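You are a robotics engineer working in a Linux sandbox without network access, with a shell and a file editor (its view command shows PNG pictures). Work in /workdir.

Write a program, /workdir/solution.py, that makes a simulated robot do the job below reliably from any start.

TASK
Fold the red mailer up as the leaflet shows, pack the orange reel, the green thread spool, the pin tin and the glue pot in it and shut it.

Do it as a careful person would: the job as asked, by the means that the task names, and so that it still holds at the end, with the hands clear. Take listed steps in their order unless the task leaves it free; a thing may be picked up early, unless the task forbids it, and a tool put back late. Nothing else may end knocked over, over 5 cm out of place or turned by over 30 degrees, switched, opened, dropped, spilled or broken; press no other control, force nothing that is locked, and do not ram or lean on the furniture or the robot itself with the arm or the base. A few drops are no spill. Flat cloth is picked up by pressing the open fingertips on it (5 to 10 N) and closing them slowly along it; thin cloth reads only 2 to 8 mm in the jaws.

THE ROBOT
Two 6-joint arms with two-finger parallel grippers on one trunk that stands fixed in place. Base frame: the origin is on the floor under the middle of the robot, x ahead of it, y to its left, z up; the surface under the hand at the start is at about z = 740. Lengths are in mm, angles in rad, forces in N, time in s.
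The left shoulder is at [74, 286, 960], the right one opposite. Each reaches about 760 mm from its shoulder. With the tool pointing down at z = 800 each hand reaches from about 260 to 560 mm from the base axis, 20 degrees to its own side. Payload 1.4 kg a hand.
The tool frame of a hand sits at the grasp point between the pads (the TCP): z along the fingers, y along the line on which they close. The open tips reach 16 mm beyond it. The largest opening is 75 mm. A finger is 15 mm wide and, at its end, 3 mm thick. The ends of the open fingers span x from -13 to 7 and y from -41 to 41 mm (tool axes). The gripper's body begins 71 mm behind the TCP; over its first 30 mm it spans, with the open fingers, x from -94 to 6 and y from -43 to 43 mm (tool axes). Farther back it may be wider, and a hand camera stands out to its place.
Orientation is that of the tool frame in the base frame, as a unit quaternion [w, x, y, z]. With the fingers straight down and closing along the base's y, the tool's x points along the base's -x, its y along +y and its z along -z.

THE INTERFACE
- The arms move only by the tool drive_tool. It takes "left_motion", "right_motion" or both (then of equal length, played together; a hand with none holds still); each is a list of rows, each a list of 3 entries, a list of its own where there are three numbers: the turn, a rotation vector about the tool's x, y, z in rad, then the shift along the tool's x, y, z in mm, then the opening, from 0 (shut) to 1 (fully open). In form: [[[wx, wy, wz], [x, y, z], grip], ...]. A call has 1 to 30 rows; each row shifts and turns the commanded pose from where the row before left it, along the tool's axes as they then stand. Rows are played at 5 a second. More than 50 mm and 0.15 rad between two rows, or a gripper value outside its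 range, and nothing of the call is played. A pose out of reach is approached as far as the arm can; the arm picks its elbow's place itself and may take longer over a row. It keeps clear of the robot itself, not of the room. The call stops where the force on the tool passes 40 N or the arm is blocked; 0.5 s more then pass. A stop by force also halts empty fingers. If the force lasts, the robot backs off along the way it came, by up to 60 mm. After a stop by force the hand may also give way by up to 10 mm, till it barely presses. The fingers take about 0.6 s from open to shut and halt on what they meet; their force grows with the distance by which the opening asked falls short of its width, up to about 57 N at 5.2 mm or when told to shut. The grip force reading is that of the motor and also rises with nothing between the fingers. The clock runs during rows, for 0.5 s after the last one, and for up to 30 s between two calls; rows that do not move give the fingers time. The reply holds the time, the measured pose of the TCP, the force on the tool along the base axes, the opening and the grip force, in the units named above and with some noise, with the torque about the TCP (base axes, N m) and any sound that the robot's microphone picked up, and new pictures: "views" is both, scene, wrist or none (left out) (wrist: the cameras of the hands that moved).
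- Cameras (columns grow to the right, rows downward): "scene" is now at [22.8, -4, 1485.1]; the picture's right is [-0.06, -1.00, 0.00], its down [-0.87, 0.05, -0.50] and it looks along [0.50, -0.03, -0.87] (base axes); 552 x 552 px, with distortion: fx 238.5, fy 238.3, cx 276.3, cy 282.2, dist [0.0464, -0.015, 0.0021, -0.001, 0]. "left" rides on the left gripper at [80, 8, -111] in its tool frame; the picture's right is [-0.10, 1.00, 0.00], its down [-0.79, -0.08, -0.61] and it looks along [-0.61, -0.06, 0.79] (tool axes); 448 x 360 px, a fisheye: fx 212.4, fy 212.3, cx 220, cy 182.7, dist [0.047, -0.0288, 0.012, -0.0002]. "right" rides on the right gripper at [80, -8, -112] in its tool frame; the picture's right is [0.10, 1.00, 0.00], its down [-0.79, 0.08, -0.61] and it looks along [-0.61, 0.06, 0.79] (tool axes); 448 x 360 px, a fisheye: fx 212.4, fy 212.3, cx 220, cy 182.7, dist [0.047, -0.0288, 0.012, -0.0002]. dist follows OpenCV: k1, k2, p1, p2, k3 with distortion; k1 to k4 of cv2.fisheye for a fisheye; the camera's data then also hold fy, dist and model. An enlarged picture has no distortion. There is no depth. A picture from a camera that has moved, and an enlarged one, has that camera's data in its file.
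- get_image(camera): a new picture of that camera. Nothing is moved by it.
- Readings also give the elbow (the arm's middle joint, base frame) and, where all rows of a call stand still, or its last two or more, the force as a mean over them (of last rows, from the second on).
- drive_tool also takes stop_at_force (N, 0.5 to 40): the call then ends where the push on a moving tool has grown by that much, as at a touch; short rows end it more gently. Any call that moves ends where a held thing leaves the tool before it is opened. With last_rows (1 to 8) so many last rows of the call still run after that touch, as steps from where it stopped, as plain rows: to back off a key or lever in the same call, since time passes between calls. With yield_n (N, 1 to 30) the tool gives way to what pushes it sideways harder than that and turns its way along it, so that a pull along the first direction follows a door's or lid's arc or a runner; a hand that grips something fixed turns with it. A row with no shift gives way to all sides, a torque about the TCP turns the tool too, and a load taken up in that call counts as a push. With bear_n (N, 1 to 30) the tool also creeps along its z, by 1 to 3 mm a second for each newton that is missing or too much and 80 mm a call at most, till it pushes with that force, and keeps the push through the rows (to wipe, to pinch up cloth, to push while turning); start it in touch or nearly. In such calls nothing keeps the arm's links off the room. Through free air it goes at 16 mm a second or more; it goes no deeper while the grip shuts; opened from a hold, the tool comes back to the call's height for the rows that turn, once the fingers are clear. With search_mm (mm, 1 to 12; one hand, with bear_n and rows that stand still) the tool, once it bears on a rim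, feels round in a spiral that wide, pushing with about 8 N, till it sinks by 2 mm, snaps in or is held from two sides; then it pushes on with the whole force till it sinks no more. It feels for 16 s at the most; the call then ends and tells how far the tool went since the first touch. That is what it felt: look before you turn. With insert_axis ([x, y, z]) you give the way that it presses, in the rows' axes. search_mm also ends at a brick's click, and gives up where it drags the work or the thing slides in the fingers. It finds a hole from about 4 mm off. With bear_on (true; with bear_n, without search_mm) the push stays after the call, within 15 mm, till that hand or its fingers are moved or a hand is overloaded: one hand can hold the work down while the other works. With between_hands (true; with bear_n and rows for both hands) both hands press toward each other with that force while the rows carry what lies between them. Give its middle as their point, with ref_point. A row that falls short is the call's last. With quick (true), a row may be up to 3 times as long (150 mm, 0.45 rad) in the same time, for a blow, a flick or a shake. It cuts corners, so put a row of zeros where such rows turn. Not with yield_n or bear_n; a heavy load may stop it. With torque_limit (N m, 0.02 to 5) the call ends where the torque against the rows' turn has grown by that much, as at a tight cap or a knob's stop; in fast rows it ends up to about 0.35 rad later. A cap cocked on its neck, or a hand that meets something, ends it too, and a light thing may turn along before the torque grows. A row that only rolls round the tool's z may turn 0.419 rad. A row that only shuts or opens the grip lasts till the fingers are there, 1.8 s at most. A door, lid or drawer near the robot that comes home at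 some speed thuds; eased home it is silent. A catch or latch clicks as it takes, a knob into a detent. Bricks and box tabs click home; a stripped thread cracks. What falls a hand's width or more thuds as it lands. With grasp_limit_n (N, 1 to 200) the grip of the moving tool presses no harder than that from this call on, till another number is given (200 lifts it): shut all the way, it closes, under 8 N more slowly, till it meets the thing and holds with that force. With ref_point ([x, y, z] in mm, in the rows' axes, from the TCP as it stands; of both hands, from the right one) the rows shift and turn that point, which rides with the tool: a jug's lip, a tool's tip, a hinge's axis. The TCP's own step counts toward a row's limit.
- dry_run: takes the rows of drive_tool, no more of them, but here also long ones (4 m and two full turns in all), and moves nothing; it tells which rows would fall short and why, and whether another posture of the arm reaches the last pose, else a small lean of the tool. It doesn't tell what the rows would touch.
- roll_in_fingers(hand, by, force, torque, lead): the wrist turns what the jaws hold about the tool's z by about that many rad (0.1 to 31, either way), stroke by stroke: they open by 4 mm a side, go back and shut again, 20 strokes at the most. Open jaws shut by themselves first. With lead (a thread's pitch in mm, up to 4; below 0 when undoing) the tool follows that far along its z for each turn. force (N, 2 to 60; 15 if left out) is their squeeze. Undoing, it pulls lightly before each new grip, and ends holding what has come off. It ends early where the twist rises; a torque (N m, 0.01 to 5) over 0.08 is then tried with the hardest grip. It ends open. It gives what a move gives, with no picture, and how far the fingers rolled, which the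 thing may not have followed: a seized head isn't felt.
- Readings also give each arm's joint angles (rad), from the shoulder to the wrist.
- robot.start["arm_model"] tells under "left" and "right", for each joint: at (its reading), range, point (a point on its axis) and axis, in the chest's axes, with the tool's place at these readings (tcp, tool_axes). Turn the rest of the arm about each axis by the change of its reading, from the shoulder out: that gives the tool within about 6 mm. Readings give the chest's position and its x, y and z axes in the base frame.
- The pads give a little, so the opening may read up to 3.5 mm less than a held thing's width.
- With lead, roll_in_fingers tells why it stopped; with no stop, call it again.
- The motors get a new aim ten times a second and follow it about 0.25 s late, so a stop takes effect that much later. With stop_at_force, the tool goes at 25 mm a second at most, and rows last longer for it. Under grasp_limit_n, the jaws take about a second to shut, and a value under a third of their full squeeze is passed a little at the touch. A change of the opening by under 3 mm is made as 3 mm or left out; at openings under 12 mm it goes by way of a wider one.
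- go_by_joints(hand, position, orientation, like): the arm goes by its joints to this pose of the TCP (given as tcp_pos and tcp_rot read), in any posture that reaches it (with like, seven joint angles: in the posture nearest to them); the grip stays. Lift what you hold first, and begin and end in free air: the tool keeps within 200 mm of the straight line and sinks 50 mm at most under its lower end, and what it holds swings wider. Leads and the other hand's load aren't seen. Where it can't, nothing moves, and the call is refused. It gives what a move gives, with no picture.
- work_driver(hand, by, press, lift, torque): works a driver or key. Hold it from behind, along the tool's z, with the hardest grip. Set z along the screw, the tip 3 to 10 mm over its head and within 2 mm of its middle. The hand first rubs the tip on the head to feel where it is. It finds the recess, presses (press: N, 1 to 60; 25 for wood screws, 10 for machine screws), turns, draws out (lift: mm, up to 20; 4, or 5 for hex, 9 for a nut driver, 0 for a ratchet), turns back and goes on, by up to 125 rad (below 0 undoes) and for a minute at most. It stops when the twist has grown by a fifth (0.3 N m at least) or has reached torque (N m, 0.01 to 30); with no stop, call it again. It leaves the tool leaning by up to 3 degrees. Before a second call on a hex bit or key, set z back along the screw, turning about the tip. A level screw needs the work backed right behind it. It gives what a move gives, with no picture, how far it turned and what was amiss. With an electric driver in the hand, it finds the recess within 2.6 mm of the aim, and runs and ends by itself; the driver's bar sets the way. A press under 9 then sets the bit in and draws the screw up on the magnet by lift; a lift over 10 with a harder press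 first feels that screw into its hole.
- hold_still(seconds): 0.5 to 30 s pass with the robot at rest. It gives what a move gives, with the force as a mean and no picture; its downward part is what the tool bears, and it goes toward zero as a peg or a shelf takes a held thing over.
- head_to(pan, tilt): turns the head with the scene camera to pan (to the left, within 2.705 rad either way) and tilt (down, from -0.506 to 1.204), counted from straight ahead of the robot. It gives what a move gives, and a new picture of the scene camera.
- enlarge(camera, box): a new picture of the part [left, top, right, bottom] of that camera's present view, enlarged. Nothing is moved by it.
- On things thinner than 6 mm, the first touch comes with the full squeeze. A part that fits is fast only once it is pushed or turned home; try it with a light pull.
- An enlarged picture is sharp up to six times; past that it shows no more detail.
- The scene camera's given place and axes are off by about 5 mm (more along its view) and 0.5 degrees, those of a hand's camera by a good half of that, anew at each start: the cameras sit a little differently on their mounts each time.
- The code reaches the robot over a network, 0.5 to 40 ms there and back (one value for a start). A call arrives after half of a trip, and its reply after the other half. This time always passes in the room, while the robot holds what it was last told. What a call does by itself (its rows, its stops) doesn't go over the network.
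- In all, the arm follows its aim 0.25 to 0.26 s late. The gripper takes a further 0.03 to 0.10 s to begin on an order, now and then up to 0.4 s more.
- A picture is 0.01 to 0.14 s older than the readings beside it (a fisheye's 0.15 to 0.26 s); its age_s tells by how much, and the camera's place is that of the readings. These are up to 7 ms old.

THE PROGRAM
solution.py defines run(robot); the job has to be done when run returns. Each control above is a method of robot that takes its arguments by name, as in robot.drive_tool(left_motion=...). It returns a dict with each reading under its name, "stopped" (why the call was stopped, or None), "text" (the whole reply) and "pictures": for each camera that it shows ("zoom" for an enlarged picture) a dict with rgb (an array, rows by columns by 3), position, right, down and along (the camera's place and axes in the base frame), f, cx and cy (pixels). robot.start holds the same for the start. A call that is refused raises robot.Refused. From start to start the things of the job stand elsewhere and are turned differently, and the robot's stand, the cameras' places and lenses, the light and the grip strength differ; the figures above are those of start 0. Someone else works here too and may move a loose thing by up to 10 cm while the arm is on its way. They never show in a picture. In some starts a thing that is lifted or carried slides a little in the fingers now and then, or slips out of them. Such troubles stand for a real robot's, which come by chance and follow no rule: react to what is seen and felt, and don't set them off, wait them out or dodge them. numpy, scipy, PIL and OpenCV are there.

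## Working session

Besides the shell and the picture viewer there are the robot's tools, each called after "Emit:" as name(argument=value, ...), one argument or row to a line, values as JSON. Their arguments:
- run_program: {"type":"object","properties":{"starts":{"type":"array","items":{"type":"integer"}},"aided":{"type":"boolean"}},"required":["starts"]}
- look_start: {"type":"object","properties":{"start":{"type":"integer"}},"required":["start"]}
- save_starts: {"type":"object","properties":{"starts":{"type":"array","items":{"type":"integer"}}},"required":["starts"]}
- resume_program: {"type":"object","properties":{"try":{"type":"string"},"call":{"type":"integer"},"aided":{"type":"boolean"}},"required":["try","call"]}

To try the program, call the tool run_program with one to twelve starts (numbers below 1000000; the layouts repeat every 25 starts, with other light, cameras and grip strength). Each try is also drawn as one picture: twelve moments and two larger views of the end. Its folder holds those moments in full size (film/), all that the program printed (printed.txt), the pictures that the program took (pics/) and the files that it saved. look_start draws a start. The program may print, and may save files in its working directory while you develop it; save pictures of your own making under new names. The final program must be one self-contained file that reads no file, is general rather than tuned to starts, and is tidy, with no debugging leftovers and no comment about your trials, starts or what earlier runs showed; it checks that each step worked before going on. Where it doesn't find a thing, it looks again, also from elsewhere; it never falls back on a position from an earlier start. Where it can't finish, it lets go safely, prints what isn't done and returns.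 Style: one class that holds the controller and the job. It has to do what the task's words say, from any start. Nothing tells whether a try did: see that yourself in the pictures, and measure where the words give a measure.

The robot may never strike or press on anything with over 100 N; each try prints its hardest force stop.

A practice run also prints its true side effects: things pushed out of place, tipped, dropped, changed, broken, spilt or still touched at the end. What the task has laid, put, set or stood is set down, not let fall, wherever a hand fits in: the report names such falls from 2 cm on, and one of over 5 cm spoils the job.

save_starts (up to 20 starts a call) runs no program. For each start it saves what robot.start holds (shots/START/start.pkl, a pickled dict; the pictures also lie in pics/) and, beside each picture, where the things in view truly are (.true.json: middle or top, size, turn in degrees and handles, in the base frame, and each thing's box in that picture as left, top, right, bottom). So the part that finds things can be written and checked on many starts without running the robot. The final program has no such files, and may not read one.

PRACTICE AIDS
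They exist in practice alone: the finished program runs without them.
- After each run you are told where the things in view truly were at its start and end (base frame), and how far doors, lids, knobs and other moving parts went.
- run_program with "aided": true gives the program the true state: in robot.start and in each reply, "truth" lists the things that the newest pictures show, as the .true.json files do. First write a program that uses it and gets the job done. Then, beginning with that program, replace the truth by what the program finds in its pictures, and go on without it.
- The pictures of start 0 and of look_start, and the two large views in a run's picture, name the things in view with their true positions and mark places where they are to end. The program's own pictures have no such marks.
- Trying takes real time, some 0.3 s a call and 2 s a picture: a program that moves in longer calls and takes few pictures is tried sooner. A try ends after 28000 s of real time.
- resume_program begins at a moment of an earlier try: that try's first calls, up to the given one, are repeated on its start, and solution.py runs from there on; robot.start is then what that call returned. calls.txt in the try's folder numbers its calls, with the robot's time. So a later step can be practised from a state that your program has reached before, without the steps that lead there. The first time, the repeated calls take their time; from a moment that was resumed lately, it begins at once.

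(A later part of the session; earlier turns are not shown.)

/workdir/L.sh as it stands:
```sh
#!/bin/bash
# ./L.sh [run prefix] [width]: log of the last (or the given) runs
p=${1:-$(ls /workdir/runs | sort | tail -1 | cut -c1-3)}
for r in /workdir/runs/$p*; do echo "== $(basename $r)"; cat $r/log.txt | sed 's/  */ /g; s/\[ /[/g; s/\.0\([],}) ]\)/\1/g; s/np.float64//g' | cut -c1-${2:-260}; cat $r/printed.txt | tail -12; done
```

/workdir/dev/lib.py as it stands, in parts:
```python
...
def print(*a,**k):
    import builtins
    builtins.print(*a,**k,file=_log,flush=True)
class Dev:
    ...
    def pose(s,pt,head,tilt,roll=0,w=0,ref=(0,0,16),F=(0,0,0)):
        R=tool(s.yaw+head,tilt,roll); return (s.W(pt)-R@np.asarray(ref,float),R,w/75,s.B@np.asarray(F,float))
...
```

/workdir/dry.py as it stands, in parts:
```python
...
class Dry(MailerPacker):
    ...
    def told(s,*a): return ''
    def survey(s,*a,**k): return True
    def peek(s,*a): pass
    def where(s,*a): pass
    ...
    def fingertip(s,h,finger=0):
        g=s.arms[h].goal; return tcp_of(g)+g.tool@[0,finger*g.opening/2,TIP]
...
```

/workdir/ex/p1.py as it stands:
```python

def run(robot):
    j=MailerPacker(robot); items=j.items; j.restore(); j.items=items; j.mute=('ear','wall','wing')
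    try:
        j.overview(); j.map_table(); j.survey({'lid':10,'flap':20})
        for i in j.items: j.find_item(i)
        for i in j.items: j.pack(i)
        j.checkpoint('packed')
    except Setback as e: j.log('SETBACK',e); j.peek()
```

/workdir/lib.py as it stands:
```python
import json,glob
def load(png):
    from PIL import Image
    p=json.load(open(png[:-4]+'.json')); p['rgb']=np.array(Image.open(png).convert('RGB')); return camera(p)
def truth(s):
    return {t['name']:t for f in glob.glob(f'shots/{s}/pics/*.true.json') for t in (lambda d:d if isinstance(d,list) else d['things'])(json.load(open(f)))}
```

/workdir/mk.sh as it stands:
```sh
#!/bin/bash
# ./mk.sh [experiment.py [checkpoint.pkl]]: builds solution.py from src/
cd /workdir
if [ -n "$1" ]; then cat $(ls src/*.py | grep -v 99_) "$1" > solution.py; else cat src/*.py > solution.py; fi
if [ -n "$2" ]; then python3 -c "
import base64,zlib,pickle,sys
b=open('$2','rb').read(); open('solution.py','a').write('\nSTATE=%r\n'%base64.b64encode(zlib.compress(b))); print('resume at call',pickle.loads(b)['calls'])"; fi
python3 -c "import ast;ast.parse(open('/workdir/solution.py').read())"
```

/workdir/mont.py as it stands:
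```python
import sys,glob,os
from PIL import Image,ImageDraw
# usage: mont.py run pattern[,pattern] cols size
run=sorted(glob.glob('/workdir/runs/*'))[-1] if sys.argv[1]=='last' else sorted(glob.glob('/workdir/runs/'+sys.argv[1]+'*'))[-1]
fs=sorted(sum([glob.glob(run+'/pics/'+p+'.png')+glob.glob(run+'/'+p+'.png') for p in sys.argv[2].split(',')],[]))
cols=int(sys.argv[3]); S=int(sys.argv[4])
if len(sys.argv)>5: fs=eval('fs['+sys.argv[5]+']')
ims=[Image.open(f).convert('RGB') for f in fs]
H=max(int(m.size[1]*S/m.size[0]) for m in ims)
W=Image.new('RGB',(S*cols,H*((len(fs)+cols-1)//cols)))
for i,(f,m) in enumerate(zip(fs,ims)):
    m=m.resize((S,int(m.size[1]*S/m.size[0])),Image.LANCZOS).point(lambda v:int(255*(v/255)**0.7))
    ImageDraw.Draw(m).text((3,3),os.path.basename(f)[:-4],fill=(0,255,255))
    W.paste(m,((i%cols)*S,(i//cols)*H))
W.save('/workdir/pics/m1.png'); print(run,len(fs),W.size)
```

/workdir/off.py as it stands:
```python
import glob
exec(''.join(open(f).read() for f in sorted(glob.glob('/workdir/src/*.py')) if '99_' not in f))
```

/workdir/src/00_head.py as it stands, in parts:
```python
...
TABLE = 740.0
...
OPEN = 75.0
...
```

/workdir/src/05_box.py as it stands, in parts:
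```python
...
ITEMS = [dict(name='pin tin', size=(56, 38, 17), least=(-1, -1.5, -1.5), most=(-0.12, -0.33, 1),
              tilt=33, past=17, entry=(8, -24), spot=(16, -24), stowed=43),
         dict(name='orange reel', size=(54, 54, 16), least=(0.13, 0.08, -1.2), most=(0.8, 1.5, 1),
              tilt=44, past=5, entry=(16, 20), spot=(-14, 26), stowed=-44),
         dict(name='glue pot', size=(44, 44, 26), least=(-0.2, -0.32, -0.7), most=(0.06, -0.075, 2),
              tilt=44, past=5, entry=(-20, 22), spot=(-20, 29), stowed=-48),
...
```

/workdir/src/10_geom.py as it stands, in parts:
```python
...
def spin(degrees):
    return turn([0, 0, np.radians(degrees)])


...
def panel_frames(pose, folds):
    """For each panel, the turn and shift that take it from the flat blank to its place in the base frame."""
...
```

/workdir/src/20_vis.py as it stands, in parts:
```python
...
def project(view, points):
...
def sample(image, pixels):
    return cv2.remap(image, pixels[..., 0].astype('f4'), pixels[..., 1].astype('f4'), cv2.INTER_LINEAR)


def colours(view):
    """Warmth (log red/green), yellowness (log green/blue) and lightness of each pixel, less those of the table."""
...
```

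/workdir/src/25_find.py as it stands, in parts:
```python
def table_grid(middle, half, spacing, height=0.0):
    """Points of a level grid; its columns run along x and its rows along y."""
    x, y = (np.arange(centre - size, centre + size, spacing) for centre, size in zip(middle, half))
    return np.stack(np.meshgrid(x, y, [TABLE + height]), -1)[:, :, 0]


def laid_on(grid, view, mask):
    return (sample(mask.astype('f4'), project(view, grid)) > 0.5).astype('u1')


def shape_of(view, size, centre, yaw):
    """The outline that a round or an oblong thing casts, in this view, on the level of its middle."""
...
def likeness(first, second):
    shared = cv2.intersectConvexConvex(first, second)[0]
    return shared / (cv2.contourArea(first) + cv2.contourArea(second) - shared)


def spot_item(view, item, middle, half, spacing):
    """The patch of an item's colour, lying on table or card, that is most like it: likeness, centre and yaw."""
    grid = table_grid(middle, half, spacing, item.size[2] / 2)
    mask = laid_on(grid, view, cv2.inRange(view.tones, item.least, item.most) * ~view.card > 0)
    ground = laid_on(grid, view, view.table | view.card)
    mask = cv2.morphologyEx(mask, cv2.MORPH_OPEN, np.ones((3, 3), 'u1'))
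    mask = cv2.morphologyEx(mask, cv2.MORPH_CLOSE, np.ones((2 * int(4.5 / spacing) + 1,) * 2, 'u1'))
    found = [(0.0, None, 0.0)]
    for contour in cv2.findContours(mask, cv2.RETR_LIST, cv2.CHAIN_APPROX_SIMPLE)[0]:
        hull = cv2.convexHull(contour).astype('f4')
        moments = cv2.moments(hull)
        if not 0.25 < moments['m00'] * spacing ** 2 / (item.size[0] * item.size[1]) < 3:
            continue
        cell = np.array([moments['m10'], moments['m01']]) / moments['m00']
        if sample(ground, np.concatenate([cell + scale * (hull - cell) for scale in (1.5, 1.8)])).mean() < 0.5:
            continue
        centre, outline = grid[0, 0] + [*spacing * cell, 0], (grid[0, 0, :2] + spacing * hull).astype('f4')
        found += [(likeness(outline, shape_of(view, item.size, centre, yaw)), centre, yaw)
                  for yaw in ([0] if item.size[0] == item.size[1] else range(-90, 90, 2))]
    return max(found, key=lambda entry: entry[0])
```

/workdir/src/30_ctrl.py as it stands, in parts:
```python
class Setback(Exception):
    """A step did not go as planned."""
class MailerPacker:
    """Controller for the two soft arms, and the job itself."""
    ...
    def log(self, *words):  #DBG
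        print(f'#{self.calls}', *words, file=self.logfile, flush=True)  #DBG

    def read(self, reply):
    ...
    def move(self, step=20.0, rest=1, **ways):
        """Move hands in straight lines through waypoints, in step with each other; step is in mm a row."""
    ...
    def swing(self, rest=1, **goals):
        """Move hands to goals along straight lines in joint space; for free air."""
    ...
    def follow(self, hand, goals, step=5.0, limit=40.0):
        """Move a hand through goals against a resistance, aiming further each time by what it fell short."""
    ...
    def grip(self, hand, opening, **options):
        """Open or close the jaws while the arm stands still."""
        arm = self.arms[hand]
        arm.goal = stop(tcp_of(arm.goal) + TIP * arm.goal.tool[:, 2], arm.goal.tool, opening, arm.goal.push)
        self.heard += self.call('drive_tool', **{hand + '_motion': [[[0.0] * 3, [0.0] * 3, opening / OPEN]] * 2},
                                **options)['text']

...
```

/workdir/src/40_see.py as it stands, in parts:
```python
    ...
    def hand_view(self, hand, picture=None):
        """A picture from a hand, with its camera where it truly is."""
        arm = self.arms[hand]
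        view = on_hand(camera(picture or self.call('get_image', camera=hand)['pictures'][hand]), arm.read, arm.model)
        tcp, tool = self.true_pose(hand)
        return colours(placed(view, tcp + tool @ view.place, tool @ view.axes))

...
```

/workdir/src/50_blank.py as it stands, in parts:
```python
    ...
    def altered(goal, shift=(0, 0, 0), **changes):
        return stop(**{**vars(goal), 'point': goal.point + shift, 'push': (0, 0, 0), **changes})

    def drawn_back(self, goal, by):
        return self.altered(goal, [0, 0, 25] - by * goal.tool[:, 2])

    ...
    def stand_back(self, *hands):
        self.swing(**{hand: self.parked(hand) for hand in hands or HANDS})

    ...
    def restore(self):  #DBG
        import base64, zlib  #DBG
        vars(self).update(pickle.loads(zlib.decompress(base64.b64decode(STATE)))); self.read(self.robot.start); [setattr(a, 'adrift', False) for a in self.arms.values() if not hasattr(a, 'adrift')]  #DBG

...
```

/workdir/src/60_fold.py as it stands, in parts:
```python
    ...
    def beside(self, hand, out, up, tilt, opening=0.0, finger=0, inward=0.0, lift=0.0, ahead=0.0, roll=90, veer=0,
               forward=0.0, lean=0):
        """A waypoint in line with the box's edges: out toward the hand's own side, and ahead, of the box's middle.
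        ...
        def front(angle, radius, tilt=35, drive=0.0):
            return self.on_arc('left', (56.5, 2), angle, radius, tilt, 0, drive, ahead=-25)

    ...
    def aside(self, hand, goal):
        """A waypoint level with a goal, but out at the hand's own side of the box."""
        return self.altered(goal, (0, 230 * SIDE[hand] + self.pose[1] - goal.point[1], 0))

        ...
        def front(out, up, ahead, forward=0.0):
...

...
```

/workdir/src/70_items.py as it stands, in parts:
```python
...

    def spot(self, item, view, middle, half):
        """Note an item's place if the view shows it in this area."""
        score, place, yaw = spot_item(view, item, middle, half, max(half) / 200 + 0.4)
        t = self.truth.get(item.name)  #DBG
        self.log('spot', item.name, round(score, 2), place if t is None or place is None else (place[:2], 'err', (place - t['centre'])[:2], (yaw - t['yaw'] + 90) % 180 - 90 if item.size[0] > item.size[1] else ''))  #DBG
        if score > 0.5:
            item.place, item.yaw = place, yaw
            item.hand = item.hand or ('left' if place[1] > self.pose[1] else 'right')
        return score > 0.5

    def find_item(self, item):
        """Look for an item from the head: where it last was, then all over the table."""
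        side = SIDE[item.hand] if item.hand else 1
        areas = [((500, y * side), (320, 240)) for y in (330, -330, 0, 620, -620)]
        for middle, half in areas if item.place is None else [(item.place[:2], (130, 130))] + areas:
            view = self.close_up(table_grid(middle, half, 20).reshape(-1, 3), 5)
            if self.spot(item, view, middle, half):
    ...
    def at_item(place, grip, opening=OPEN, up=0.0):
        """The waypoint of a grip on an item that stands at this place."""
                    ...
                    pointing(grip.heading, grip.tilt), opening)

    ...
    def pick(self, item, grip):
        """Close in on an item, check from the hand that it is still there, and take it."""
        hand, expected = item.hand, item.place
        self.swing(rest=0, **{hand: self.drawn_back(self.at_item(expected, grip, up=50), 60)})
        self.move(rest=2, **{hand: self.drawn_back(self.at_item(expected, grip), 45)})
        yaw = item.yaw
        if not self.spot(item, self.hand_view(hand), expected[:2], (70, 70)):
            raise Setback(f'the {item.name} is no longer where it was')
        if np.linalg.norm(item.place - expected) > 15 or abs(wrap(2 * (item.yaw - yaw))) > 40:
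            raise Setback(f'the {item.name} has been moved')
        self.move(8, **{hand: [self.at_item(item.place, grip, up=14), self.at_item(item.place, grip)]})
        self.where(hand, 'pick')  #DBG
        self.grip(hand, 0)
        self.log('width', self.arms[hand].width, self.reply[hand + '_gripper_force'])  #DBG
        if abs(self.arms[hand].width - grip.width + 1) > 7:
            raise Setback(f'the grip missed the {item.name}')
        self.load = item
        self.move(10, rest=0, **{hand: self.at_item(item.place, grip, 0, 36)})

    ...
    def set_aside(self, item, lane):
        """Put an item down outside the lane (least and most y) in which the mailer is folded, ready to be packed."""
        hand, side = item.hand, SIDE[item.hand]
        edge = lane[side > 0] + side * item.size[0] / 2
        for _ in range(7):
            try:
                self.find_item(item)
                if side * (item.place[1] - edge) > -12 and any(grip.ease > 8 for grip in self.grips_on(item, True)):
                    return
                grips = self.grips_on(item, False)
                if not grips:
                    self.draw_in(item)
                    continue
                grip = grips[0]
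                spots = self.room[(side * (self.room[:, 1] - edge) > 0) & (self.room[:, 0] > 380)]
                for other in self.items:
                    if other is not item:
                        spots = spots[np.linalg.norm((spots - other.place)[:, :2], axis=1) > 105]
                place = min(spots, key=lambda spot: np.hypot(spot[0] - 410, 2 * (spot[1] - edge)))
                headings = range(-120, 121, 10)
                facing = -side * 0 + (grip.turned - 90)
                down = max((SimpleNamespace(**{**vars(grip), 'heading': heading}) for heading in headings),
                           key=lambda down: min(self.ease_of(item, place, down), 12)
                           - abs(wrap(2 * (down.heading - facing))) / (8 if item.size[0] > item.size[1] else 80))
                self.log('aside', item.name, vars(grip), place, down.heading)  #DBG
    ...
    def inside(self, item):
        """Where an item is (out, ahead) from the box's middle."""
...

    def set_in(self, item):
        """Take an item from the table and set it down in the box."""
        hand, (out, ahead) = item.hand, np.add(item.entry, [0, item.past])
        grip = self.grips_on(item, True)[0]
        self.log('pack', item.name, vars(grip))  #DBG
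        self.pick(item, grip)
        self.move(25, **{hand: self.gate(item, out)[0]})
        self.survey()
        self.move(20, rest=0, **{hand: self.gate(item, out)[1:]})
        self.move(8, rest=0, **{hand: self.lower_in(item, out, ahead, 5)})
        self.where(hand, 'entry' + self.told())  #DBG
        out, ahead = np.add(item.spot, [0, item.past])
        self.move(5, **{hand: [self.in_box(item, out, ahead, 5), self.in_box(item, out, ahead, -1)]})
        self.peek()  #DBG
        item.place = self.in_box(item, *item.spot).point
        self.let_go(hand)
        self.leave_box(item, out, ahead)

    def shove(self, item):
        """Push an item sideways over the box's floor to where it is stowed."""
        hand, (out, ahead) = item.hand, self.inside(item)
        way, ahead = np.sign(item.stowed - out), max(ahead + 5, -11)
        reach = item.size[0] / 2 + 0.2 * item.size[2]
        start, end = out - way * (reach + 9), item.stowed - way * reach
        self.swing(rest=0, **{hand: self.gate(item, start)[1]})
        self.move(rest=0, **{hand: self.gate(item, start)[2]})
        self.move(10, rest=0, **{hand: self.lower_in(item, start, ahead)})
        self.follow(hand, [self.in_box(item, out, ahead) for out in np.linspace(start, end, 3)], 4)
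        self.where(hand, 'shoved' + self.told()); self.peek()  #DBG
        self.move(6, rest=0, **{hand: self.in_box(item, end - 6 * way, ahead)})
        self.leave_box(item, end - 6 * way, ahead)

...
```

View /workdir/pics/m1.png

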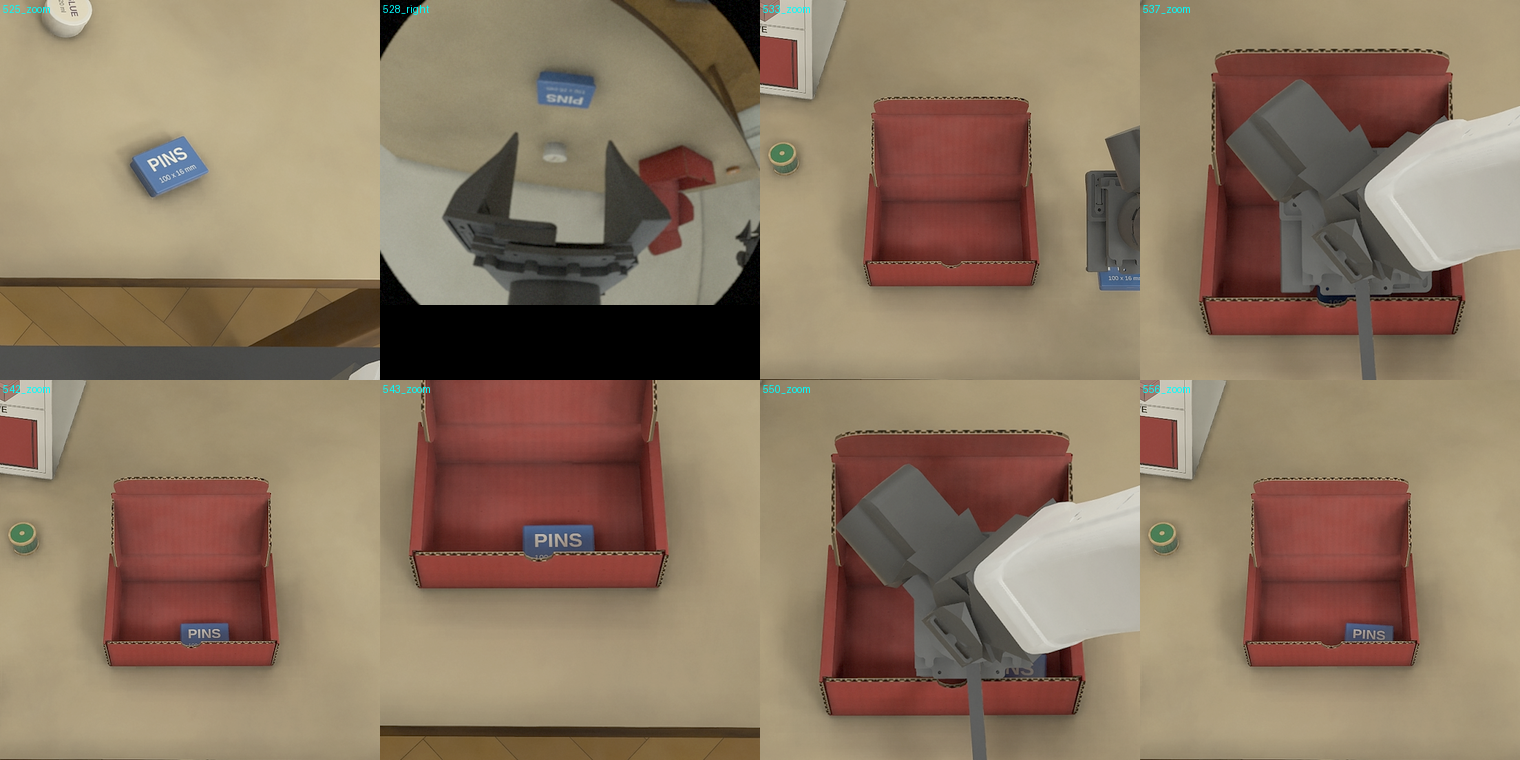

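```bash
cd /workdir; python3 - <<'E'
p='/workdir/src/70_items.py'; s=open(p).read()
s=s.replace('''    def spot(self, item, view, middle, half):''','''    def spot(self, item, view, middle, half, least=0.5):''')
s=s.replace("if score > 0.5:","if score > least:").replace("return score > 0.5","return score > least")
a=s.index("        hand, expected = item.hand, item.place"); b=s.index("        self.where(hand, 'pick')")
s=s[:a]+'''        hand = item.hand
        self.swing(rest=0, **{hand: self.drawn_back(self.at_item(item.place, grip, up=50), 60)})
        self.move(rest=2, **{hand: self.drawn_back(self.at_item(item.place, grip), 35)})
        score, place, _ = spot_item(self.hand_view(hand), item, item.place[:2], (70, 70), 1)
        self.log('hand sees', round(score, 2), place is not None and spin(grip.heading).T @ (place - item.place))  #DBG
        if score < 0.4 or np.abs(spin(grip.heading).T @ (place - item.place) / [18, 10, 1]).max() > 1:
            raise Setback(f'the {item.name} is no longer where it was')
        self.follow(hand, [self.at_item(item.place, grip, up=up) for up in (26, 10, 0)], 8)
'''+s[b:]
s=s.replace('''            self.find_item(item)
            out, ahead = self.inside(item)
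            self.log('inside', item.name, round(out), round(ahead))  #DBG
            if abs(out) > 90 or abs(ahead) > 57:
                self.set_in(item)
            elif abs(out - item.stowed) > 7:
                self.shove(item)
            else:
                return
            self.survey()
''','''            self.survey()
            if not self.spot(item, self.view, self.pose[:2], (60, 95), 0.2):
                self.find_item(item)
                self.set_in(item)
            elif abs(self.inside(item)[0] - item.stowed) > 7:
                self.shove(item)
            else:
                return
''')
s=s.replace("max(ahead + 5, -11)","max(min(ahead, item.spot[1]) + 5, -11)")
open(p,'w').write(s)
E
./mk.sh ex/p1.py runs/055_start24/ck_wings.pkl
```

```text
resume at call 452
```

Emit:
resume_program(
  try="055_start24",
  call=452,
  aided=true,
)

```text
start 24: the program ran to its end; ended at 995 s after 81 calls; force stops 0; side effects: none; picture: runs/064_start24/film.png
truly, at the start (base frame, mm): red mailer middle [441.0, -41.0, 741.0], turned -75.0 degrees; orange reel middle [335.0, 239.0, 748.0], turned -17.0 degrees; red mailer inside top [445.0, -40.0, 743.0], turned -75.0 degrees; green thread spool middle [521.0, 208.0, 753.0], turned -32.0 degrees; pin tin middle [342.0, -353.0, 748.0], turned -68.0 degrees; glue pot middle [505.0, -315.0, 753.0], turned -179.0 degrees; red mailer left inner wall middle [391.0, 140.0, 741.0], turned to 0.0 degrees (shut 90.0, open 0.0); leaflet middle [750.0, 379.0, 873.0], turned -99.0 degrees; red mailer right front ear middle [390.0, -174.0, 741.0], turned to -0.0 degrees (shut 90.0, open 0.0); red mailer left wall top middle [400.0, 109.0, 741.0], turned to 0.0 degrees (shut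 90.0, open 0.0); red mailer right inner wall middle [491.0, -223.0, 741.0], turned to 0.0 degrees (shut 90.0, open 0.0)
truly, at the end (base frame, mm): red mailer middle [410.0, -2.0, 741.0], turned -89.0 degrees; orange reel middle [438.0, -44.0, 751.0], turned 43.0 degrees; red mailer inside top [414.0, -2.0, 743.0], turned -89.0 degrees; green thread spool middle [519.0, 210.0, 753.0], turned -49.0 degrees; pin tin middle [383.0, -44.0, 751.0], turned -93.0 degrees; glue pot middle [503.0, -289.0, 753.0], turned -179.0 degrees; red mailer right outer wall middle [411.0, -95.0, 771.0], turned to 89.5 degrees (shut 90.0, open 0.0); red mailer right wall top middle [411.0, -92.0, 800.0], turned to 92.0 degrees (shut 90.0, open 0.0); red mailer right inner wall middle [411.0, -88.0, 771.0], turned to 87.3 degrees (shut 90.0, open 0.0); red mailer right lid wing middle [448.0, -83.0, 857.0], turned to 90.9 degrees (shut 90.0, open 0.0); red mailer right front ear middle [379.0, -92.0, 770.0], turned to 89.5 degrees (shut 90.0, open 0.0); red mailer back wall middle [467.0, -1.0, 771.0], turned to 89.4 degrees (shut 90.0, open 0.0); red mailer lid middle [469.0, -1.0, 855.0], turned to -1.5 degrees (shut 90.0, open 0.0); red mailer front wall middle [353.0, -2.0, 771.0], turned to 90.2 degrees (shut 90.0, open 0.0); red mailer tuck flap middle [461.0, -1.0, 934.0], turned to 23.5 degrees (shut 90.0, open 0.0); red mailer left lid wing middle [447.0, 80.0, 857.0], turned to 91.5 degrees (shut 90.0, open 0.0)
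truly, parts that move: red mailer left inner wall turns from 90 (shut) to 0 (open) degrees: 0 at the start, 0 to 86.6 on the way, 86.6 at the end; red mailer right front ear turns from 90 (shut) to 0 (open) degrees: -0 at the start, -0 to 89.5 on the way, 89.5 at the end; red mailer left wall top turns from 90 (shut) to 0 (open) degrees: 0 at the start, 0 to 92.8 on the way, 92.7 at the end; red mailer right inner wall turns from 90 (shut) to 0 (open) degrees: 0 at the start, 0 to 87.3 on the way, 87.3 at the end; red mailer right wall top turns from 90 (shut) to 0 (open) degrees: 92 at the start, 92 to 92 on the way, 92 at the end; red mailer right outer wall turns from 90 (shut) to 0 (open) degrees: 89.5 at the start, 89.5 to 89.5 on the way, 89.5 at the end; red mailer right lid wing turns from 90 (shut) to 0 (open) degrees: 90.9 at the start, 90.9 to 90.9 on the way, 90.9 at the end; red mailer front wall turns from 90 (shut) to 0 (open) degrees: 90.2 at the start, 90.2 to 90.2 on the way, 90.2 at the end
```

```bash
cd /workdir; ./L.sh "" 170 | grep -v "follow\|survey" | tail -n +9
```

```text
#462 spot pin tin 0 None
#463 spot pin tin 0.9 (array([343.2, -355.6]), 'err', array([1.2, -2.6]), 2)
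#463 pack pin tin {'heading': 24, 'turned': 90, 'tilt': 33, 'past': 17, 'width': 56, 'ease': (10.22099509142751)}
#466 hand sees 0.89 [6.3 -0.2 0. ]
#469 pick r [346.4 -54.3 8.5] e [1.6 -1.5 1. ] F [1.4 -0.9 4.1] w 74.6
#470 width 55 55.0
#475 entry| true [410, -2] -90 t0 li=-2 r [10.7 -11.5 15.4] e [2.7 -4.5 -0.6] F [-1.9 0. 3.1] w 55.0
#477 | true [410, -2] -90 t0 
#477 set [383, -17, 752] r [15.8 -9.3 11.2] e [-0.2 -2.3 1.2] F [-1.8 -0.1 4.9] w 55.0
#482 spot pin tin 0.58 (array([392.8, -17.1]), 'err', array([9.8, -0.1]), 0)
#488 shoved| true [410, -1] -89 t0 r [10.4 -10.8 11.1] e [-1.2 -1. 0.3] F [-5.3 3.8 -3.2] w 0.0
#489 | true [410, -1] -89 t0 
#494 spot pin tin 0.5 (array([394.5, -44.9]), 'err', array([11.5, -0.9]), -1)
#495 spot orange reel 0 None
#496 spot orange reel 0.76 (array([330. , 249.5]), 'err', array([4. , 2.5]), '')
#496 pack orange reel {'heading': -60, 'turned': 300, 'tilt': 44, 'past': 5, 'width': 54, 'ease': (25)}
#499 hand sees 0.82 [12.8 -2.3 0. ]
#502 pick l [-247.6 -75.3 8.5] e [-1.4 0.1 0.4] F [-2.4 0.4 3.1] w 75.0
#503 width 52.5 54.9
#508 entry| true [410, -1] -89 t0 l [-19.6 22.7 12.8] e [-3.6 -2.3 -3.2] F [-3.7 -5.1 3.6] w 52.5
#510 | true [410, -2] -89 t0 
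#510 set [436, -13, 751] l [12. 31.9 11.3] e [-2. 0.9 1.3] F [-6. -5. 4.3] w 52.5
#515 spot orange reel 0.78 (array([443.6, -13.9]), 'err', array([7.6, -0.9]), '')
#521 shoved| true [410, -2] -89 t0 l [12.6 31.6 10.8] e [-3.3 -0.1 -1.5] F [-5.6 -3.1 1.5] w 0.0
#522 | true [410, -2] -89 t0 
#527 spot orange reel 0.81 (array([444.4, -45.3]), 'err', array([6.4, -1.3]), '')
#528 spot glue pot 0 None
#529 spot glue pot 0.9 (array([504.8, -291.5]), 'err', array([1.8, -2.5]), '')
#529 pack glue pot {'heading': 0, 'turned': 0, 'tilt': 44, 'past': 5, 'width': 44, 'ease': (25)}
#532 hand sees 0.73 [20.2 2.1 0. ]
#532 SETBACK the glue pot is no longer where it was
#533 | true [410, -2] -89 t0 tfl=24
```

```bash
cd /workdir; cat > t9.py <<'E'
exec(open('off.py').read()); exec(open('lib.py').read())
from PIL import Image
import sys
IT=[SimpleNamespace(**i) for i in ITEMS]
def show(f,box=None,S=380):
    v=colours(load(f)); im=v.rgb.copy(); m=(im*0.6).astype('u1')
    for it,c in zip(IT,[(0,0,255),(255,160,0),(255,255,255),(0,255,0)]): m[(cv2.inRange(v.tones,it.least,it.most)>0)&~v.card]=c
    o=[Image.fromarray(x).crop(box).resize((S,S),Image.BICUBIC) for x in ((255*(im/255)**.7).astype('u1'),m)]
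    return np.vstack(o)
if __name__=='__main__':
    fs=sorted(glob.glob('runs/064*/pics/*_right.png')+glob.glob('runs/064*/pics/*_left.png'))[-3:]; z=sorted(glob.glob('runs/064*/pics/*_zoom.png'))
    print(fs)
    Image.fromarray(np.hstack([show(f,(160,50,290,180)) for f in fs]+[show(z[-3],(150,250,400,500))])).save('pics/m1.png')
E
python3 t9.py
```

```text
['runs/064_start24/pics/529_right.png', 'runs/064_start24/pics/563_left.png', 'runs/064_start24/pics/597_right.png']
```

View /workdir/pics/m1.png

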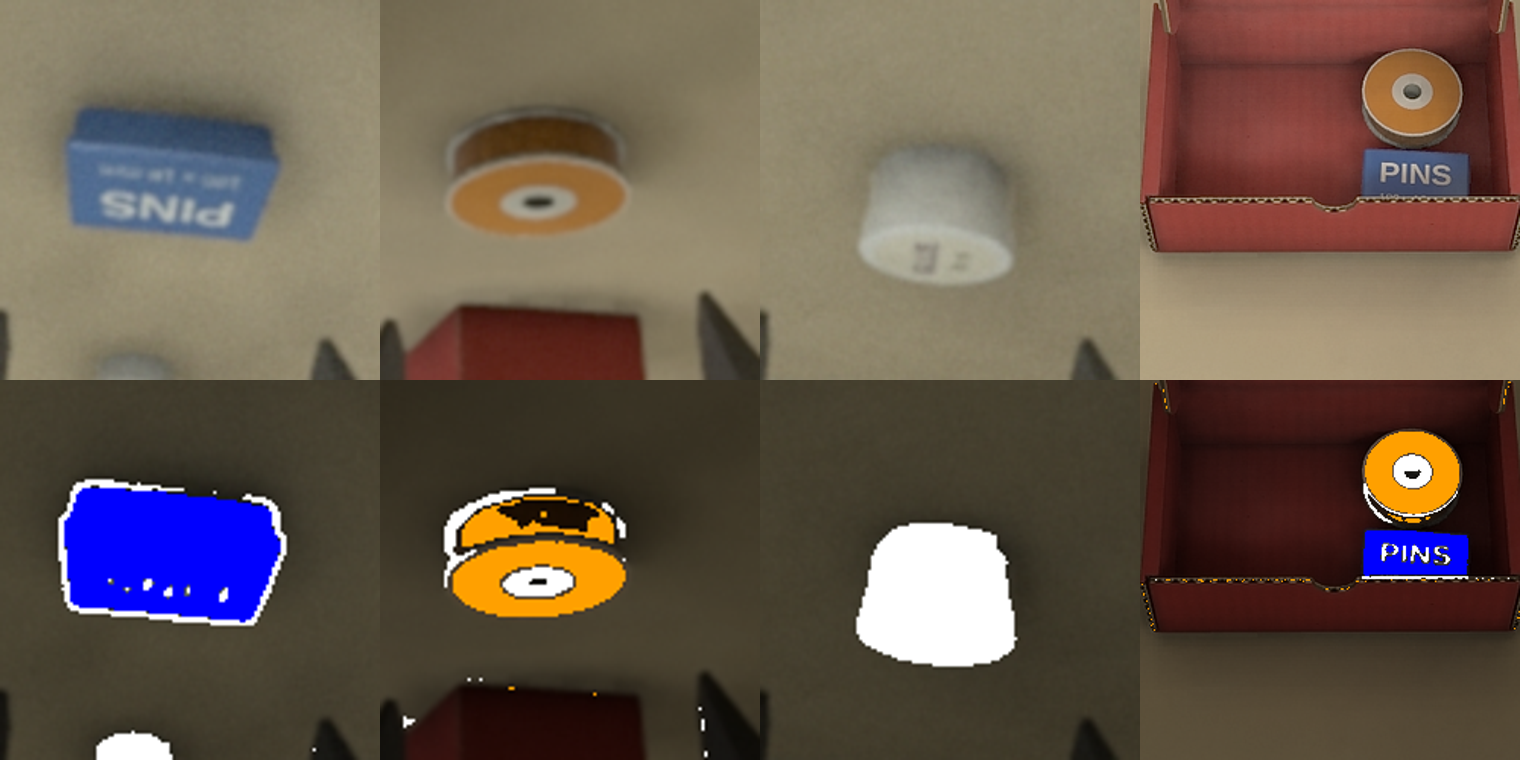

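```bash
cd /workdir; python3 - <<'E'
p='/workdir/src/25_find.py'; s=open(p).read()
a=s.index("def spot_item")
s=s[:a]+'''def centroid(polygon):
    moments = cv2.moments(polygon)
    return np.array([moments['m10'], moments['m01']]) / moments['m00']


def spot_item(view, item, middle, half, spacing):
    """The patch of an item's colour, lying on table or card, that is most like it: likeness, centre and yaw."""
    grid = table_grid(middle, half, spacing, item.size[2] / 2)
    mask = laid_on(grid, view, cv2.inRange(view.tones, item.least, item.most) * ~view.card > 0)
    mask = cv2.morphologyEx(mask, cv2.MORPH_OPEN, np.ones((3, 3), 'u1'))
    mask = cv2.morphologyEx(mask, cv2.MORPH_CLOSE, np.ones((2 * int(4.5 / spacing) + 1,) * 2, 'u1'))
    _, labels, stats, _ = cv2.connectedComponentsWithStats(mask)
    areas = stats[:, cv2.CC_STAT_AREA] * spacing ** 2
    ground = (view.table | view.card).astype('f4')
    found = [(0.0, None, 0.0)]
    for label in 1 + np.flatnonzero(np.abs(np.log(areas[1:] / (item.size[0] * item.size[1]))) < 1.4):
        outline = cv2.convexHull(grid[labels == label][:, :2].astype('f4'))
        seen = np.r_[centroid(outline), grid[0, 0, 2]]
        around = np.concatenate([seen + scale * np.insert(outline - seen[:2], 2, 0, -1) for scale in (1.5, 1.8)])
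        if areas[label] < 0.6 * cv2.contourArea(outline) or sample(ground, project(view, around)).mean() < 0.35:
            continue
        centre = seen + [*(seen[:2] - centroid(shape_of(view, item.size, seen, 0))), 0]
        found += [(likeness(outline, shape_of(view, item.size, centre, yaw)), centre, yaw)
                  for yaw in ([0] if item.size[0] == item.size[1] else range(-90, 90, 2))]
    return max(found, key=lambda entry: entry[0])
'''
open(p,'w').write(s)
p='/workdir/src/70_items.py'; s=open(p).read()
s=s.replace("/ [18, 10, 1]).max() > 1","/ [20, 11, 1]).max() > 1")
open(p,'w').write(s)
E
./mk.sh ex/p1.py runs/055_start24/ck_wings.pkl
```

```text
resume at call 452
```

Emit:
resume_program(
  try="055_start24",
  call=452,
  aided=true,
)

```text
start 24: the program ran to its end; ended at 1101 s after 141 calls; force stops 0; side effects: none; picture: runs/065_start24/film.png
truly, at the start (base frame, mm): red mailer middle [441.0, -41.0, 741.0], turned -75.0 degrees; orange reel middle [335.0, 239.0, 748.0], turned -17.0 degrees; red mailer inside top [445.0, -40.0, 743.0], turned -75.0 degrees; green thread spool middle [521.0, 208.0, 753.0], turned -32.0 degrees; pin tin middle [342.0, -353.0, 748.0], turned -68.0 degrees; glue pot middle [505.0, -315.0, 753.0], turned -179.0 degrees; red mailer left inner wall middle [391.0, 140.0, 741.0], turned to 0.0 degrees (shut 90.0, open 0.0); leaflet middle [750.0, 379.0, 873.0], turned -99.0 degrees; red mailer right front ear middle [390.0, -174.0, 741.0], turned to -0.0 degrees (shut 90.0, open 0.0); red mailer left wall top middle [400.0, 109.0, 741.0], turned to 0.0 degrees (shut 90.0, open 0.0); red mailer right inner wall middle [491.0, -223.0, 741.0], turned to 0.0 degrees (shut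 90.0, open 0.0)
truly, at the end (base frame, mm): red mailer middle [420.0, 1.0, 741.0], turned -89.0 degrees; orange reel middle [449.0, -40.0, 751.0], turned 42.0 degrees; red mailer inside top [424.0, 1.0, 743.0], turned -89.0 degrees; green thread spool middle [403.0, 22.0, 756.0], turned -34.0 degrees; pin tin middle [393.0, -42.0, 751.0], turned -94.0 degrees; glue pot middle [453.0, 46.0, 756.0], turned -175.0 degrees
truly, parts that move: red mailer left inner wall turns from 90 (shut) to 0 (open) degrees: 0 at the start, 0 to 86.6 on the way, 86.6 at the end; red mailer right front ear turns from 90 (shut) to 0 (open) degrees: -0 at the start, -0 to 89.5 on the way, 89.5 at the end; red mailer left wall top turns from 90 (shut) to 0 (open) degrees: 0 at the start, 0 to 92.8 on the way, 92.7 at the end; red mailer right inner wall turns from 90 (shut) to 0 (open) degrees: 0 at the start, 0 to 87.3 on the way, 87.3 at the end; red mailer right wall top turns from 90 (shut) to 0 (open) degrees: 92 at the start, 92 to 92 on the way, 92 at the end; red mailer right outer wall turns from 90 (shut) to 0 (open) degrees: 89.5 at the start, 89.5 to 89.5 on the way, 89.5 at the end; red mailer right lid wing turns from 90 (shut) to 0 (open) degrees: 90.9 at the start, 90.9 to 90.9 on the way, 90.9 at the end; red mailer front wall turns from 90 (shut) to 0 (open) degrees: 90.2 at the start, 90.2 to 90.2 on the way, 90.2 at the end
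```

```bash
cd /workdir; ./L.sh "" 170 | grep -v "follow\|survey\|0 None" | grep "hand sees\|pot\|spool\|SET\|^#5[3-9]" | tail -n +3; python3 mont.py last '*_zoom' 3 400 '-9::4'
```

```text
#460 spot glue pot 0.91 (array([505. , -291.2]), 'err', array([2. , -2.2]), '')
#461 spot green thread spool 0.64 (array([520.6, 209.4]), 'err', array([1.6, -0.6]), '')
#463 spot pin tin 0.9 (array([342.6, -355.3]), 'err', array([0.6, -2.3]), 2)
#466 hand sees 0.93 [3.8 -2.3 0. ]
#482 spot pin tin 0.57 (array([392.2, -17.3]), 'err', array([9.2, -0.3]), 0)
#494 spot pin tin 0.5 (array([393.9, -44.9]), 'err', array([10.9, 0.1]), 0)
#496 spot orange reel 0.76 (array([329.4, 249.1]), 'err', array([3.4, 2.1]), '')
#499 hand sees 0.85 [7.3 -1.7 0. ]
#515 spot orange reel 0.78 (array([442.4, -13.4]), 'err', array([7.4, -0.4]), '')
#527 spot orange reel 0.78 (array([444.4, -44.4]), 'err', array([7.4, -1.4]), '')
#529 spot glue pot 0.91 (array([504.3, -291.3]), 'err', array([1.3, -2.3]), '')
#529 pack glue pot {'heading': 0, 'turned': 0, 'tilt': 44, 'past': 5, 'width': 44, 'ease': (25)}
#532 hand sees 0.92 [8.6 0.9 0. ]
#535 pick r [287.2 95.5 7.6] e [-0.7 -2.8 0.7] F [0.3 1.1 3.7] w 74.9
#536 width 42.2 55.1
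#541 entry| true [410, -2] -89 t0 r [-17.2 24.9 14.2] e [2.8 -2.1 -1.8] F [4.7 -5.1 2.7] w 42.2
#543 | true [410, -2] -89 t0 
#543 set [440, 20, 757] r [-21.1 33.8 11.6] e [-1.1 -0.2 1.6] F [3.2 -4. 2.6] w 42.2
#548 spot glue pot 0.89 (array([443.9, 18. ]), 'err', array([4.9, -1. ]), '')
#554 shoved| true [420, 1] -89 t0 r [-19.3 34.2 12.6] e [0.5 0.9 3.5] F [6.4 -4.9 3.2] w 0.0
#555 | true [420, 1] -89 t0 
#560 spot glue pot 0.84 (array([456.8, 40.8]), 'err', array([3.8, -1.2]), '')
#566 shoved| true [420, 1] -89 t0 r [-18.8 34.7 11.9] e [1.9 1.3 2.2] F [6.4 -5. 2.7] w 0.0
#567 | true [420, 1] -89 t0 
#572 spot glue pot 0.84 (array([456.8, 45.1]), 'err', array([3.8, -0.9]), '')
#574 spot green thread spool 0.72 (array([520. , 208.4]), 'err', array([1. , -1.6]), '')
#574 pack green thread spool {'heading': -15, 'turned': 345, 'tilt': 33, 'past': 4, 'width': 34, 'ease': (25)}
#577 hand sees 0.72 [-1.7 2.6 0. ]
#580 pick l [-205.3 105.5 7.6] e [-0.8 -2.6 -2.6] F [-2.3 -6.9 2.3] w 74.9
#581 width 32.2 55.4
#586 entry| true [420, 1] -89 t0 l [-24.7 -12.9 13.9] e [-3.7 -2.9 -2.1] F [-4.1 -5.9 1.8] w 32.2
#588 | true [420, 1] -89 t0 
#588 set [403, 22, 756] l [-21.1 -9.4 13.4] e [-0.1 0.6 3.4] F [-0.5 -2.1 6.8] w 32.2
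#593 spot green thread spool 0.47 (array([411.5, 21.7]), 'err', array([8.5, -0.3]), '')
#593 == checkpoint packed
/workdir/runs/065_start24 3 (1200, 400)
```

View /workdir/pics/m1.png

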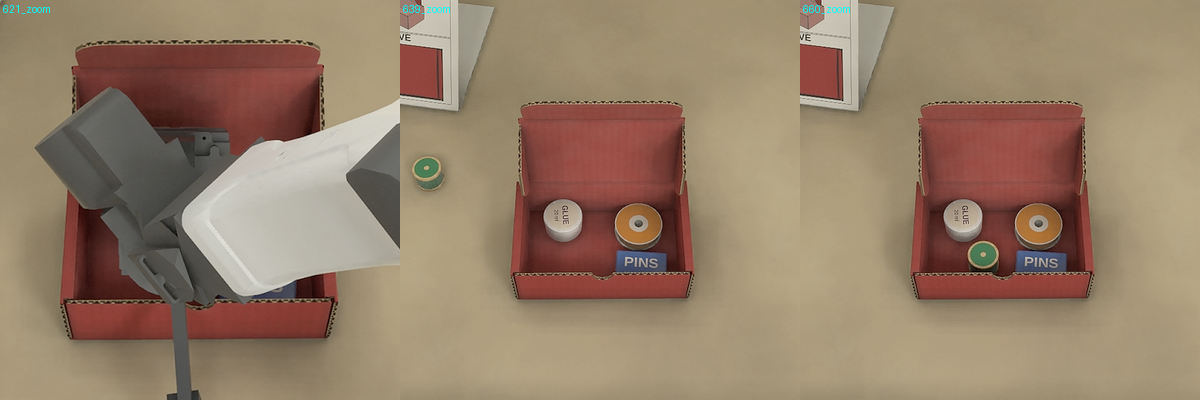

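```bash
cd /workdir; cat > src/80_shut.py <<'E'

    # ---------------------------------------------------------------- shutting

    def on_cover(self, panel, lid, flap, distance):
        """A point (ahead, up) of the lid's or the flap's outer face, that far past their crease; its inward normal."""
        axes, origin = panel_frames([0, 0, 0], {**self.folds, 'back': 90, 'lid': lid, 'flap': flap})[panel]
        return (axes @ [0, 225.2 + distance, -2] + origin - [0, 0, TABLE])[1:], axes[1:, 2]

    def at_cover(self, point, tilt, opening, push, finger=-1, out=0):
        """A waypoint for the right hand's lower (-1) or upper (1) fingertip, coming from the front."""
        return self.beside('right', out, point[1], tilt, opening, finger, ahead=point[0], roll=-90, veer=62,
                           forward=push[0], lift=push[1])

    def backstop(self, out=0, ahead=64, force=0.0):
        """A waypoint for the left hand behind the back wall."""
        return self.beside('left', out, 40, 57, ahead=ahead, veer=-10, forward=-force)

    def tuck_flap(self):
        """Fold the flap and swing the lid down with one fingertip, till the flap is in behind the front wall."""
        def on_edge(lid, flap, press=0.0, off=0.0):
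            tilt = 80 - max(lid, ajar)
            cos, sin = np.cos(np.radians(tilt + 3)), np.sin(np.radians(tilt + 3))
            point = self.on_cover('flap', max(lid, ajar), flap, 52.8)[0] + [13 * sin - off * cos, 13 * cos + off * sin - 1.6]
            return self.at_cover(point, tilt, 62, [press * cos, -press * sin])

        def on_face(lid, flap, opening=62, drive=0.0):
            point, normal = self.on_cover('flap', max(lid, ajar), flap, 37)
            return self.at_cover(point, 81 - 1.04 * max(lid, ajar), opening,
                                 (3.8 + drive / 3) * normal + drive * normal[::-1] * [1, -1])

        def astride(lid, flap):
            (lower, inward), (upper, down) = self.on_cover('flap', lid, flap, 37), self.on_cover('lid', lid, flap, -22)
            level, rise = (upper - lower) * [1.13, 1]
            return self.at_cover(lower, np.degrees(np.arctan2(rise, level)), np.hypot(level, rise),
                                 4.6 * inward + 2.6 * down)

        self.swing(rest=0, left=self.backstop(90, 90))
        self.move(rest=0, left=self.backstop(0, 85))
        self.follow('left', [self.backstop(0, ahead) for ahead in (72, 67, 64)])
        self.where('left', 'stop' + self.told())  #DBG
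        ajar, flap = min(self.folds['lid'] + self.folds['back'] - 90, 46), self.folds['flap']
        self.swing(rest=0, right=self.aside('right', on_edge(ajar, flap, off=40)))
        self.move(rest=0, right=on_edge(ajar, flap, off=40))
        self.follow('right', [on_edge(ajar, flap, off=14), on_edge(ajar, flap, off=8)])
        self.move(4, right=[on_edge(ajar, flap + 2, 2)] + [on_edge(lid, fold, 3.5) for lid, fold in
                                                           ((0, 42), (1, 58), (3, 76)) if fold > flap + 5])
        self.where('right', 'edge' + self.told())  #DBG
        lead, shift = np.zeros(3), np.zeros(3)
        for goal in ([on_face(lid, 82) for lid in (10, 22, 34)]
                     + [on_face(43, 86), on_face(44, 100, 56, 0.8), on_face(44, 114, 47, 1.6)]
                     + [astride(51, 115), astride(58, 114), astride(64, 112), astride(71, 108)]):
            force = max(0, goal.push[0] - 1.2)
            self.move(5, right=self.altered(goal, lead + shift, push=goal.push), left=self.backstop(force=force))
            shift = np.maximum(self.fingertip('left') - self.backstop().point, 0) * [1, 0, 0]
            lead = np.clip(lead + 0.5 * (goal.point + shift - self.fingertip('right', goal.finger)), -12, 12)
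            self.where('right', f'{goal.opening:.0f}' + self.told())  #DBG
        self.peek()  #DBG

    def press_lid(self):
        """Swing the lower finger clear of the front wall and press the lid home under the upper one."""
        def on_lid(lid, press):
            point, normal = self.on_cover('lid', lid, 90, -22)
            return self.at_cover(point, 36, 64, press * normal, 1, -12)

        self.move(4, right=on_lid(72, 3), left=self.altered(self.arms['left'].goal, (4, 0, 0)))
        self.where('right', self.told())  #DBG
        self.move(3, right=[on_lid(80, 3.5), on_lid(88, 4), on_lid(90, 9)])
        self.where('right', self.told())  #DBG
        self.move(4, rest=0, right=[on_lid(90, 0), self.altered(on_lid(90, 0), (-5, 0, 25))])
        self.move(15, rest=0, right=self.altered(on_lid(90, 0), (-10, -200, 90)),
                  left=[self.backstop(0, 85), self.backstop(110, 90)])
        self.stand_back()

    def view_lid(self):
        """Look from the side how far the lid and its flap are folded."""
        self.survey()
        pose = self.pose
        self.swing(rest=2, right=self.beside('right', 175, 75, 55, OPEN, ahead=40, veer=-15))
        self.survey({'lid': 50, 'flap': 45}, self.hand_view('right'))
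        self.pose = pose
        self.stand_back('right')

    def shut(self):
        self.survey({'lid': 10, 'flap': 20})
        self.view_lid()  #DBG
        self.tuck_flap()
        self.press_lid()
        self.folds.update(lid=90, flap=90)
        self.view_lid()
E
sed -i 's/max(min(ahead, item.spot\[1\]) + 5, -11)/np.clip(ahead, -16, 24) + 5/' src/70_items.py
cat > ex/p1.py <<'E'

def run(robot):
    j=MailerPacker(robot); j.restore(); j.mute=('ear','wall')
    try:
        j.shut()
    except Setback as e: j.log('SETBACK',e); j.peek()
E
cat > t8.py <<'E'
exec(open('dry.py').read())
j=Dry([420,0,-90],front=91,back=91,flap=26,ear=88,outer=90,top=90,inner=90,wing=90)
j.hand_view=lambda *a:None; j.skip=('floor','lid','flap'); j.limit=5
j.shut()
E
python3 t8.py; ./mk.sh ex/p1.py runs/065_start24/ck_packed.pkl
```

```text
tuck_flap 1408 swing {'lm': '0.00(j4)'} {}
tuck_flap 1409 move {'lm': '0.04(j4)'} {}
tuck_flap 1410 move  {l.finger/back: 3}
tuck_flap 1424 move  {l.finger/back: 3}
tuck_flap 1424 move  {l.finger/back: 3}
tuck_flap 1424 move  {l.finger/back: 3}
tuck_flap 1424 move  {l.finger/back: 3}
tuck_flap 1424 move  {l.finger/back: 3}
tuck_flap 1424 move  {l.finger/back: 3}
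tuck_flap 1424 move  {l.finger/back: 3}
tuck_flap 1424 move  {l.finger/back: 3}
tuck_flap 1424 move  {l.finger/back: 3}
tuck_flap 1424 move  {l.finger/back: 3}
press_lid 1436 move  {l.finger/back: 4}
press_lid 1441 move {'lm': '-0.03(j4)'} {}
press_lid 1443 swing {'lm': '0.01(j4)'} {}
resume at call 593
```

```bash
cd /workdir; sed -i "s/return self.beside('left', out, 40, 57, ahead=ahead, veer=-10, forward=-force)/return self.beside('left', out, 40, 57 - out \/ 8, ahead=ahead, veer=-10, forward=-force)/" src/80_shut.py; python3 t8.py | grep lm; ./mk.sh ex/p1.py runs/065_start24/ck_packed.pkl
```

```text
tuck_flap 1408 swing {'lm': '0.08(j4)'} {}
tuck_flap 1409 move {'lm': '0.08(j5)'} {}
press_lid 1441 move {'lm': '0.08(j5)'} {}
resume at call 593
```

Emit:
resume_program(
  try="065_start24",
  call=593,
  aided=true,
)

```text
start 24: the program ran to its end; ended at 1185 s after 37 calls; force stops 0; side effects: none; picture: runs/066_start24/film.png
truly, at the start (base frame, mm): red mailer middle [441.0, -41.0, 741.0], turned -75.0 degrees; orange reel middle [335.0, 239.0, 748.0], turned -17.0 degrees; red mailer inside top [445.0, -40.0, 743.0], turned -75.0 degrees; green thread spool middle [521.0, 208.0, 753.0], turned -32.0 degrees; pin tin middle [342.0, -353.0, 748.0], turned -68.0 degrees; glue pot middle [505.0, -315.0, 753.0], turned -179.0 degrees; red mailer left inner wall middle [391.0, 140.0, 741.0], turned to 0.0 degrees (shut 90.0, open 0.0); leaflet middle [750.0, 379.0, 873.0], turned -99.0 degrees; red mailer right front ear middle [390.0, -174.0, 741.0], turned to -0.0 degrees (shut 90.0, open 0.0); red mailer left wall top middle [400.0, 109.0, 741.0], turned to 0.0 degrees (shut 90.0, open 0.0); red mailer right inner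 wall middle [491.0, -223.0, 741.0], turned to 0.0 degrees (shut 90.0, open 0.0)
truly, at the end (base frame, mm): red mailer middle [414.0, -6.0, 741.0], turned -86.0 degrees; orange reel middle [445.0, -47.0, 751.0], turned 45.0 degrees; green thread spool middle [396.0, 14.0, 756.0], turned -31.0 degrees
truly, parts that move: red mailer left inner wall turns from 90 (shut) to 0 (open) degrees: 0 at the start, 0 to 86.6 on the way, 86.6 at the end; red mailer right front ear turns from 90 (shut) to 0 (open) degrees: -0 at the start, -0 to 89.5 on the way, 89.5 at the end; red mailer left wall top turns from 90 (shut) to 0 (open) degrees: 0 at the start, 0 to 92.8 on the way, 92.7 at the end; red mailer right inner wall turns from 90 (shut) to 0 (open) degrees: 0 at the start, 0 to 87.4 on the way, 87.4 at the end; red mailer right wall top turns from 90 (shut) to 0 (open) degrees: 92 at the start, 91.9 to 92 on the way, 91.9 at the end; red mailer right outer wall turns from 90 (shut) to 0 (open) degrees: 89.5 at the start, 89.5 to 89.5 on the way, 89.5 at the end; red mailer right lid wing turns from 90 (shut) to 0 (open) degrees: 90.9 at the start, 90.8 to 90.9 on the way, 90.8 at the end; red mailer front wall turns from 90 (shut) to 0 (open) degrees: 90.2 at the start, 89.1 to 90.2 on the way, 89.1 at the end
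```

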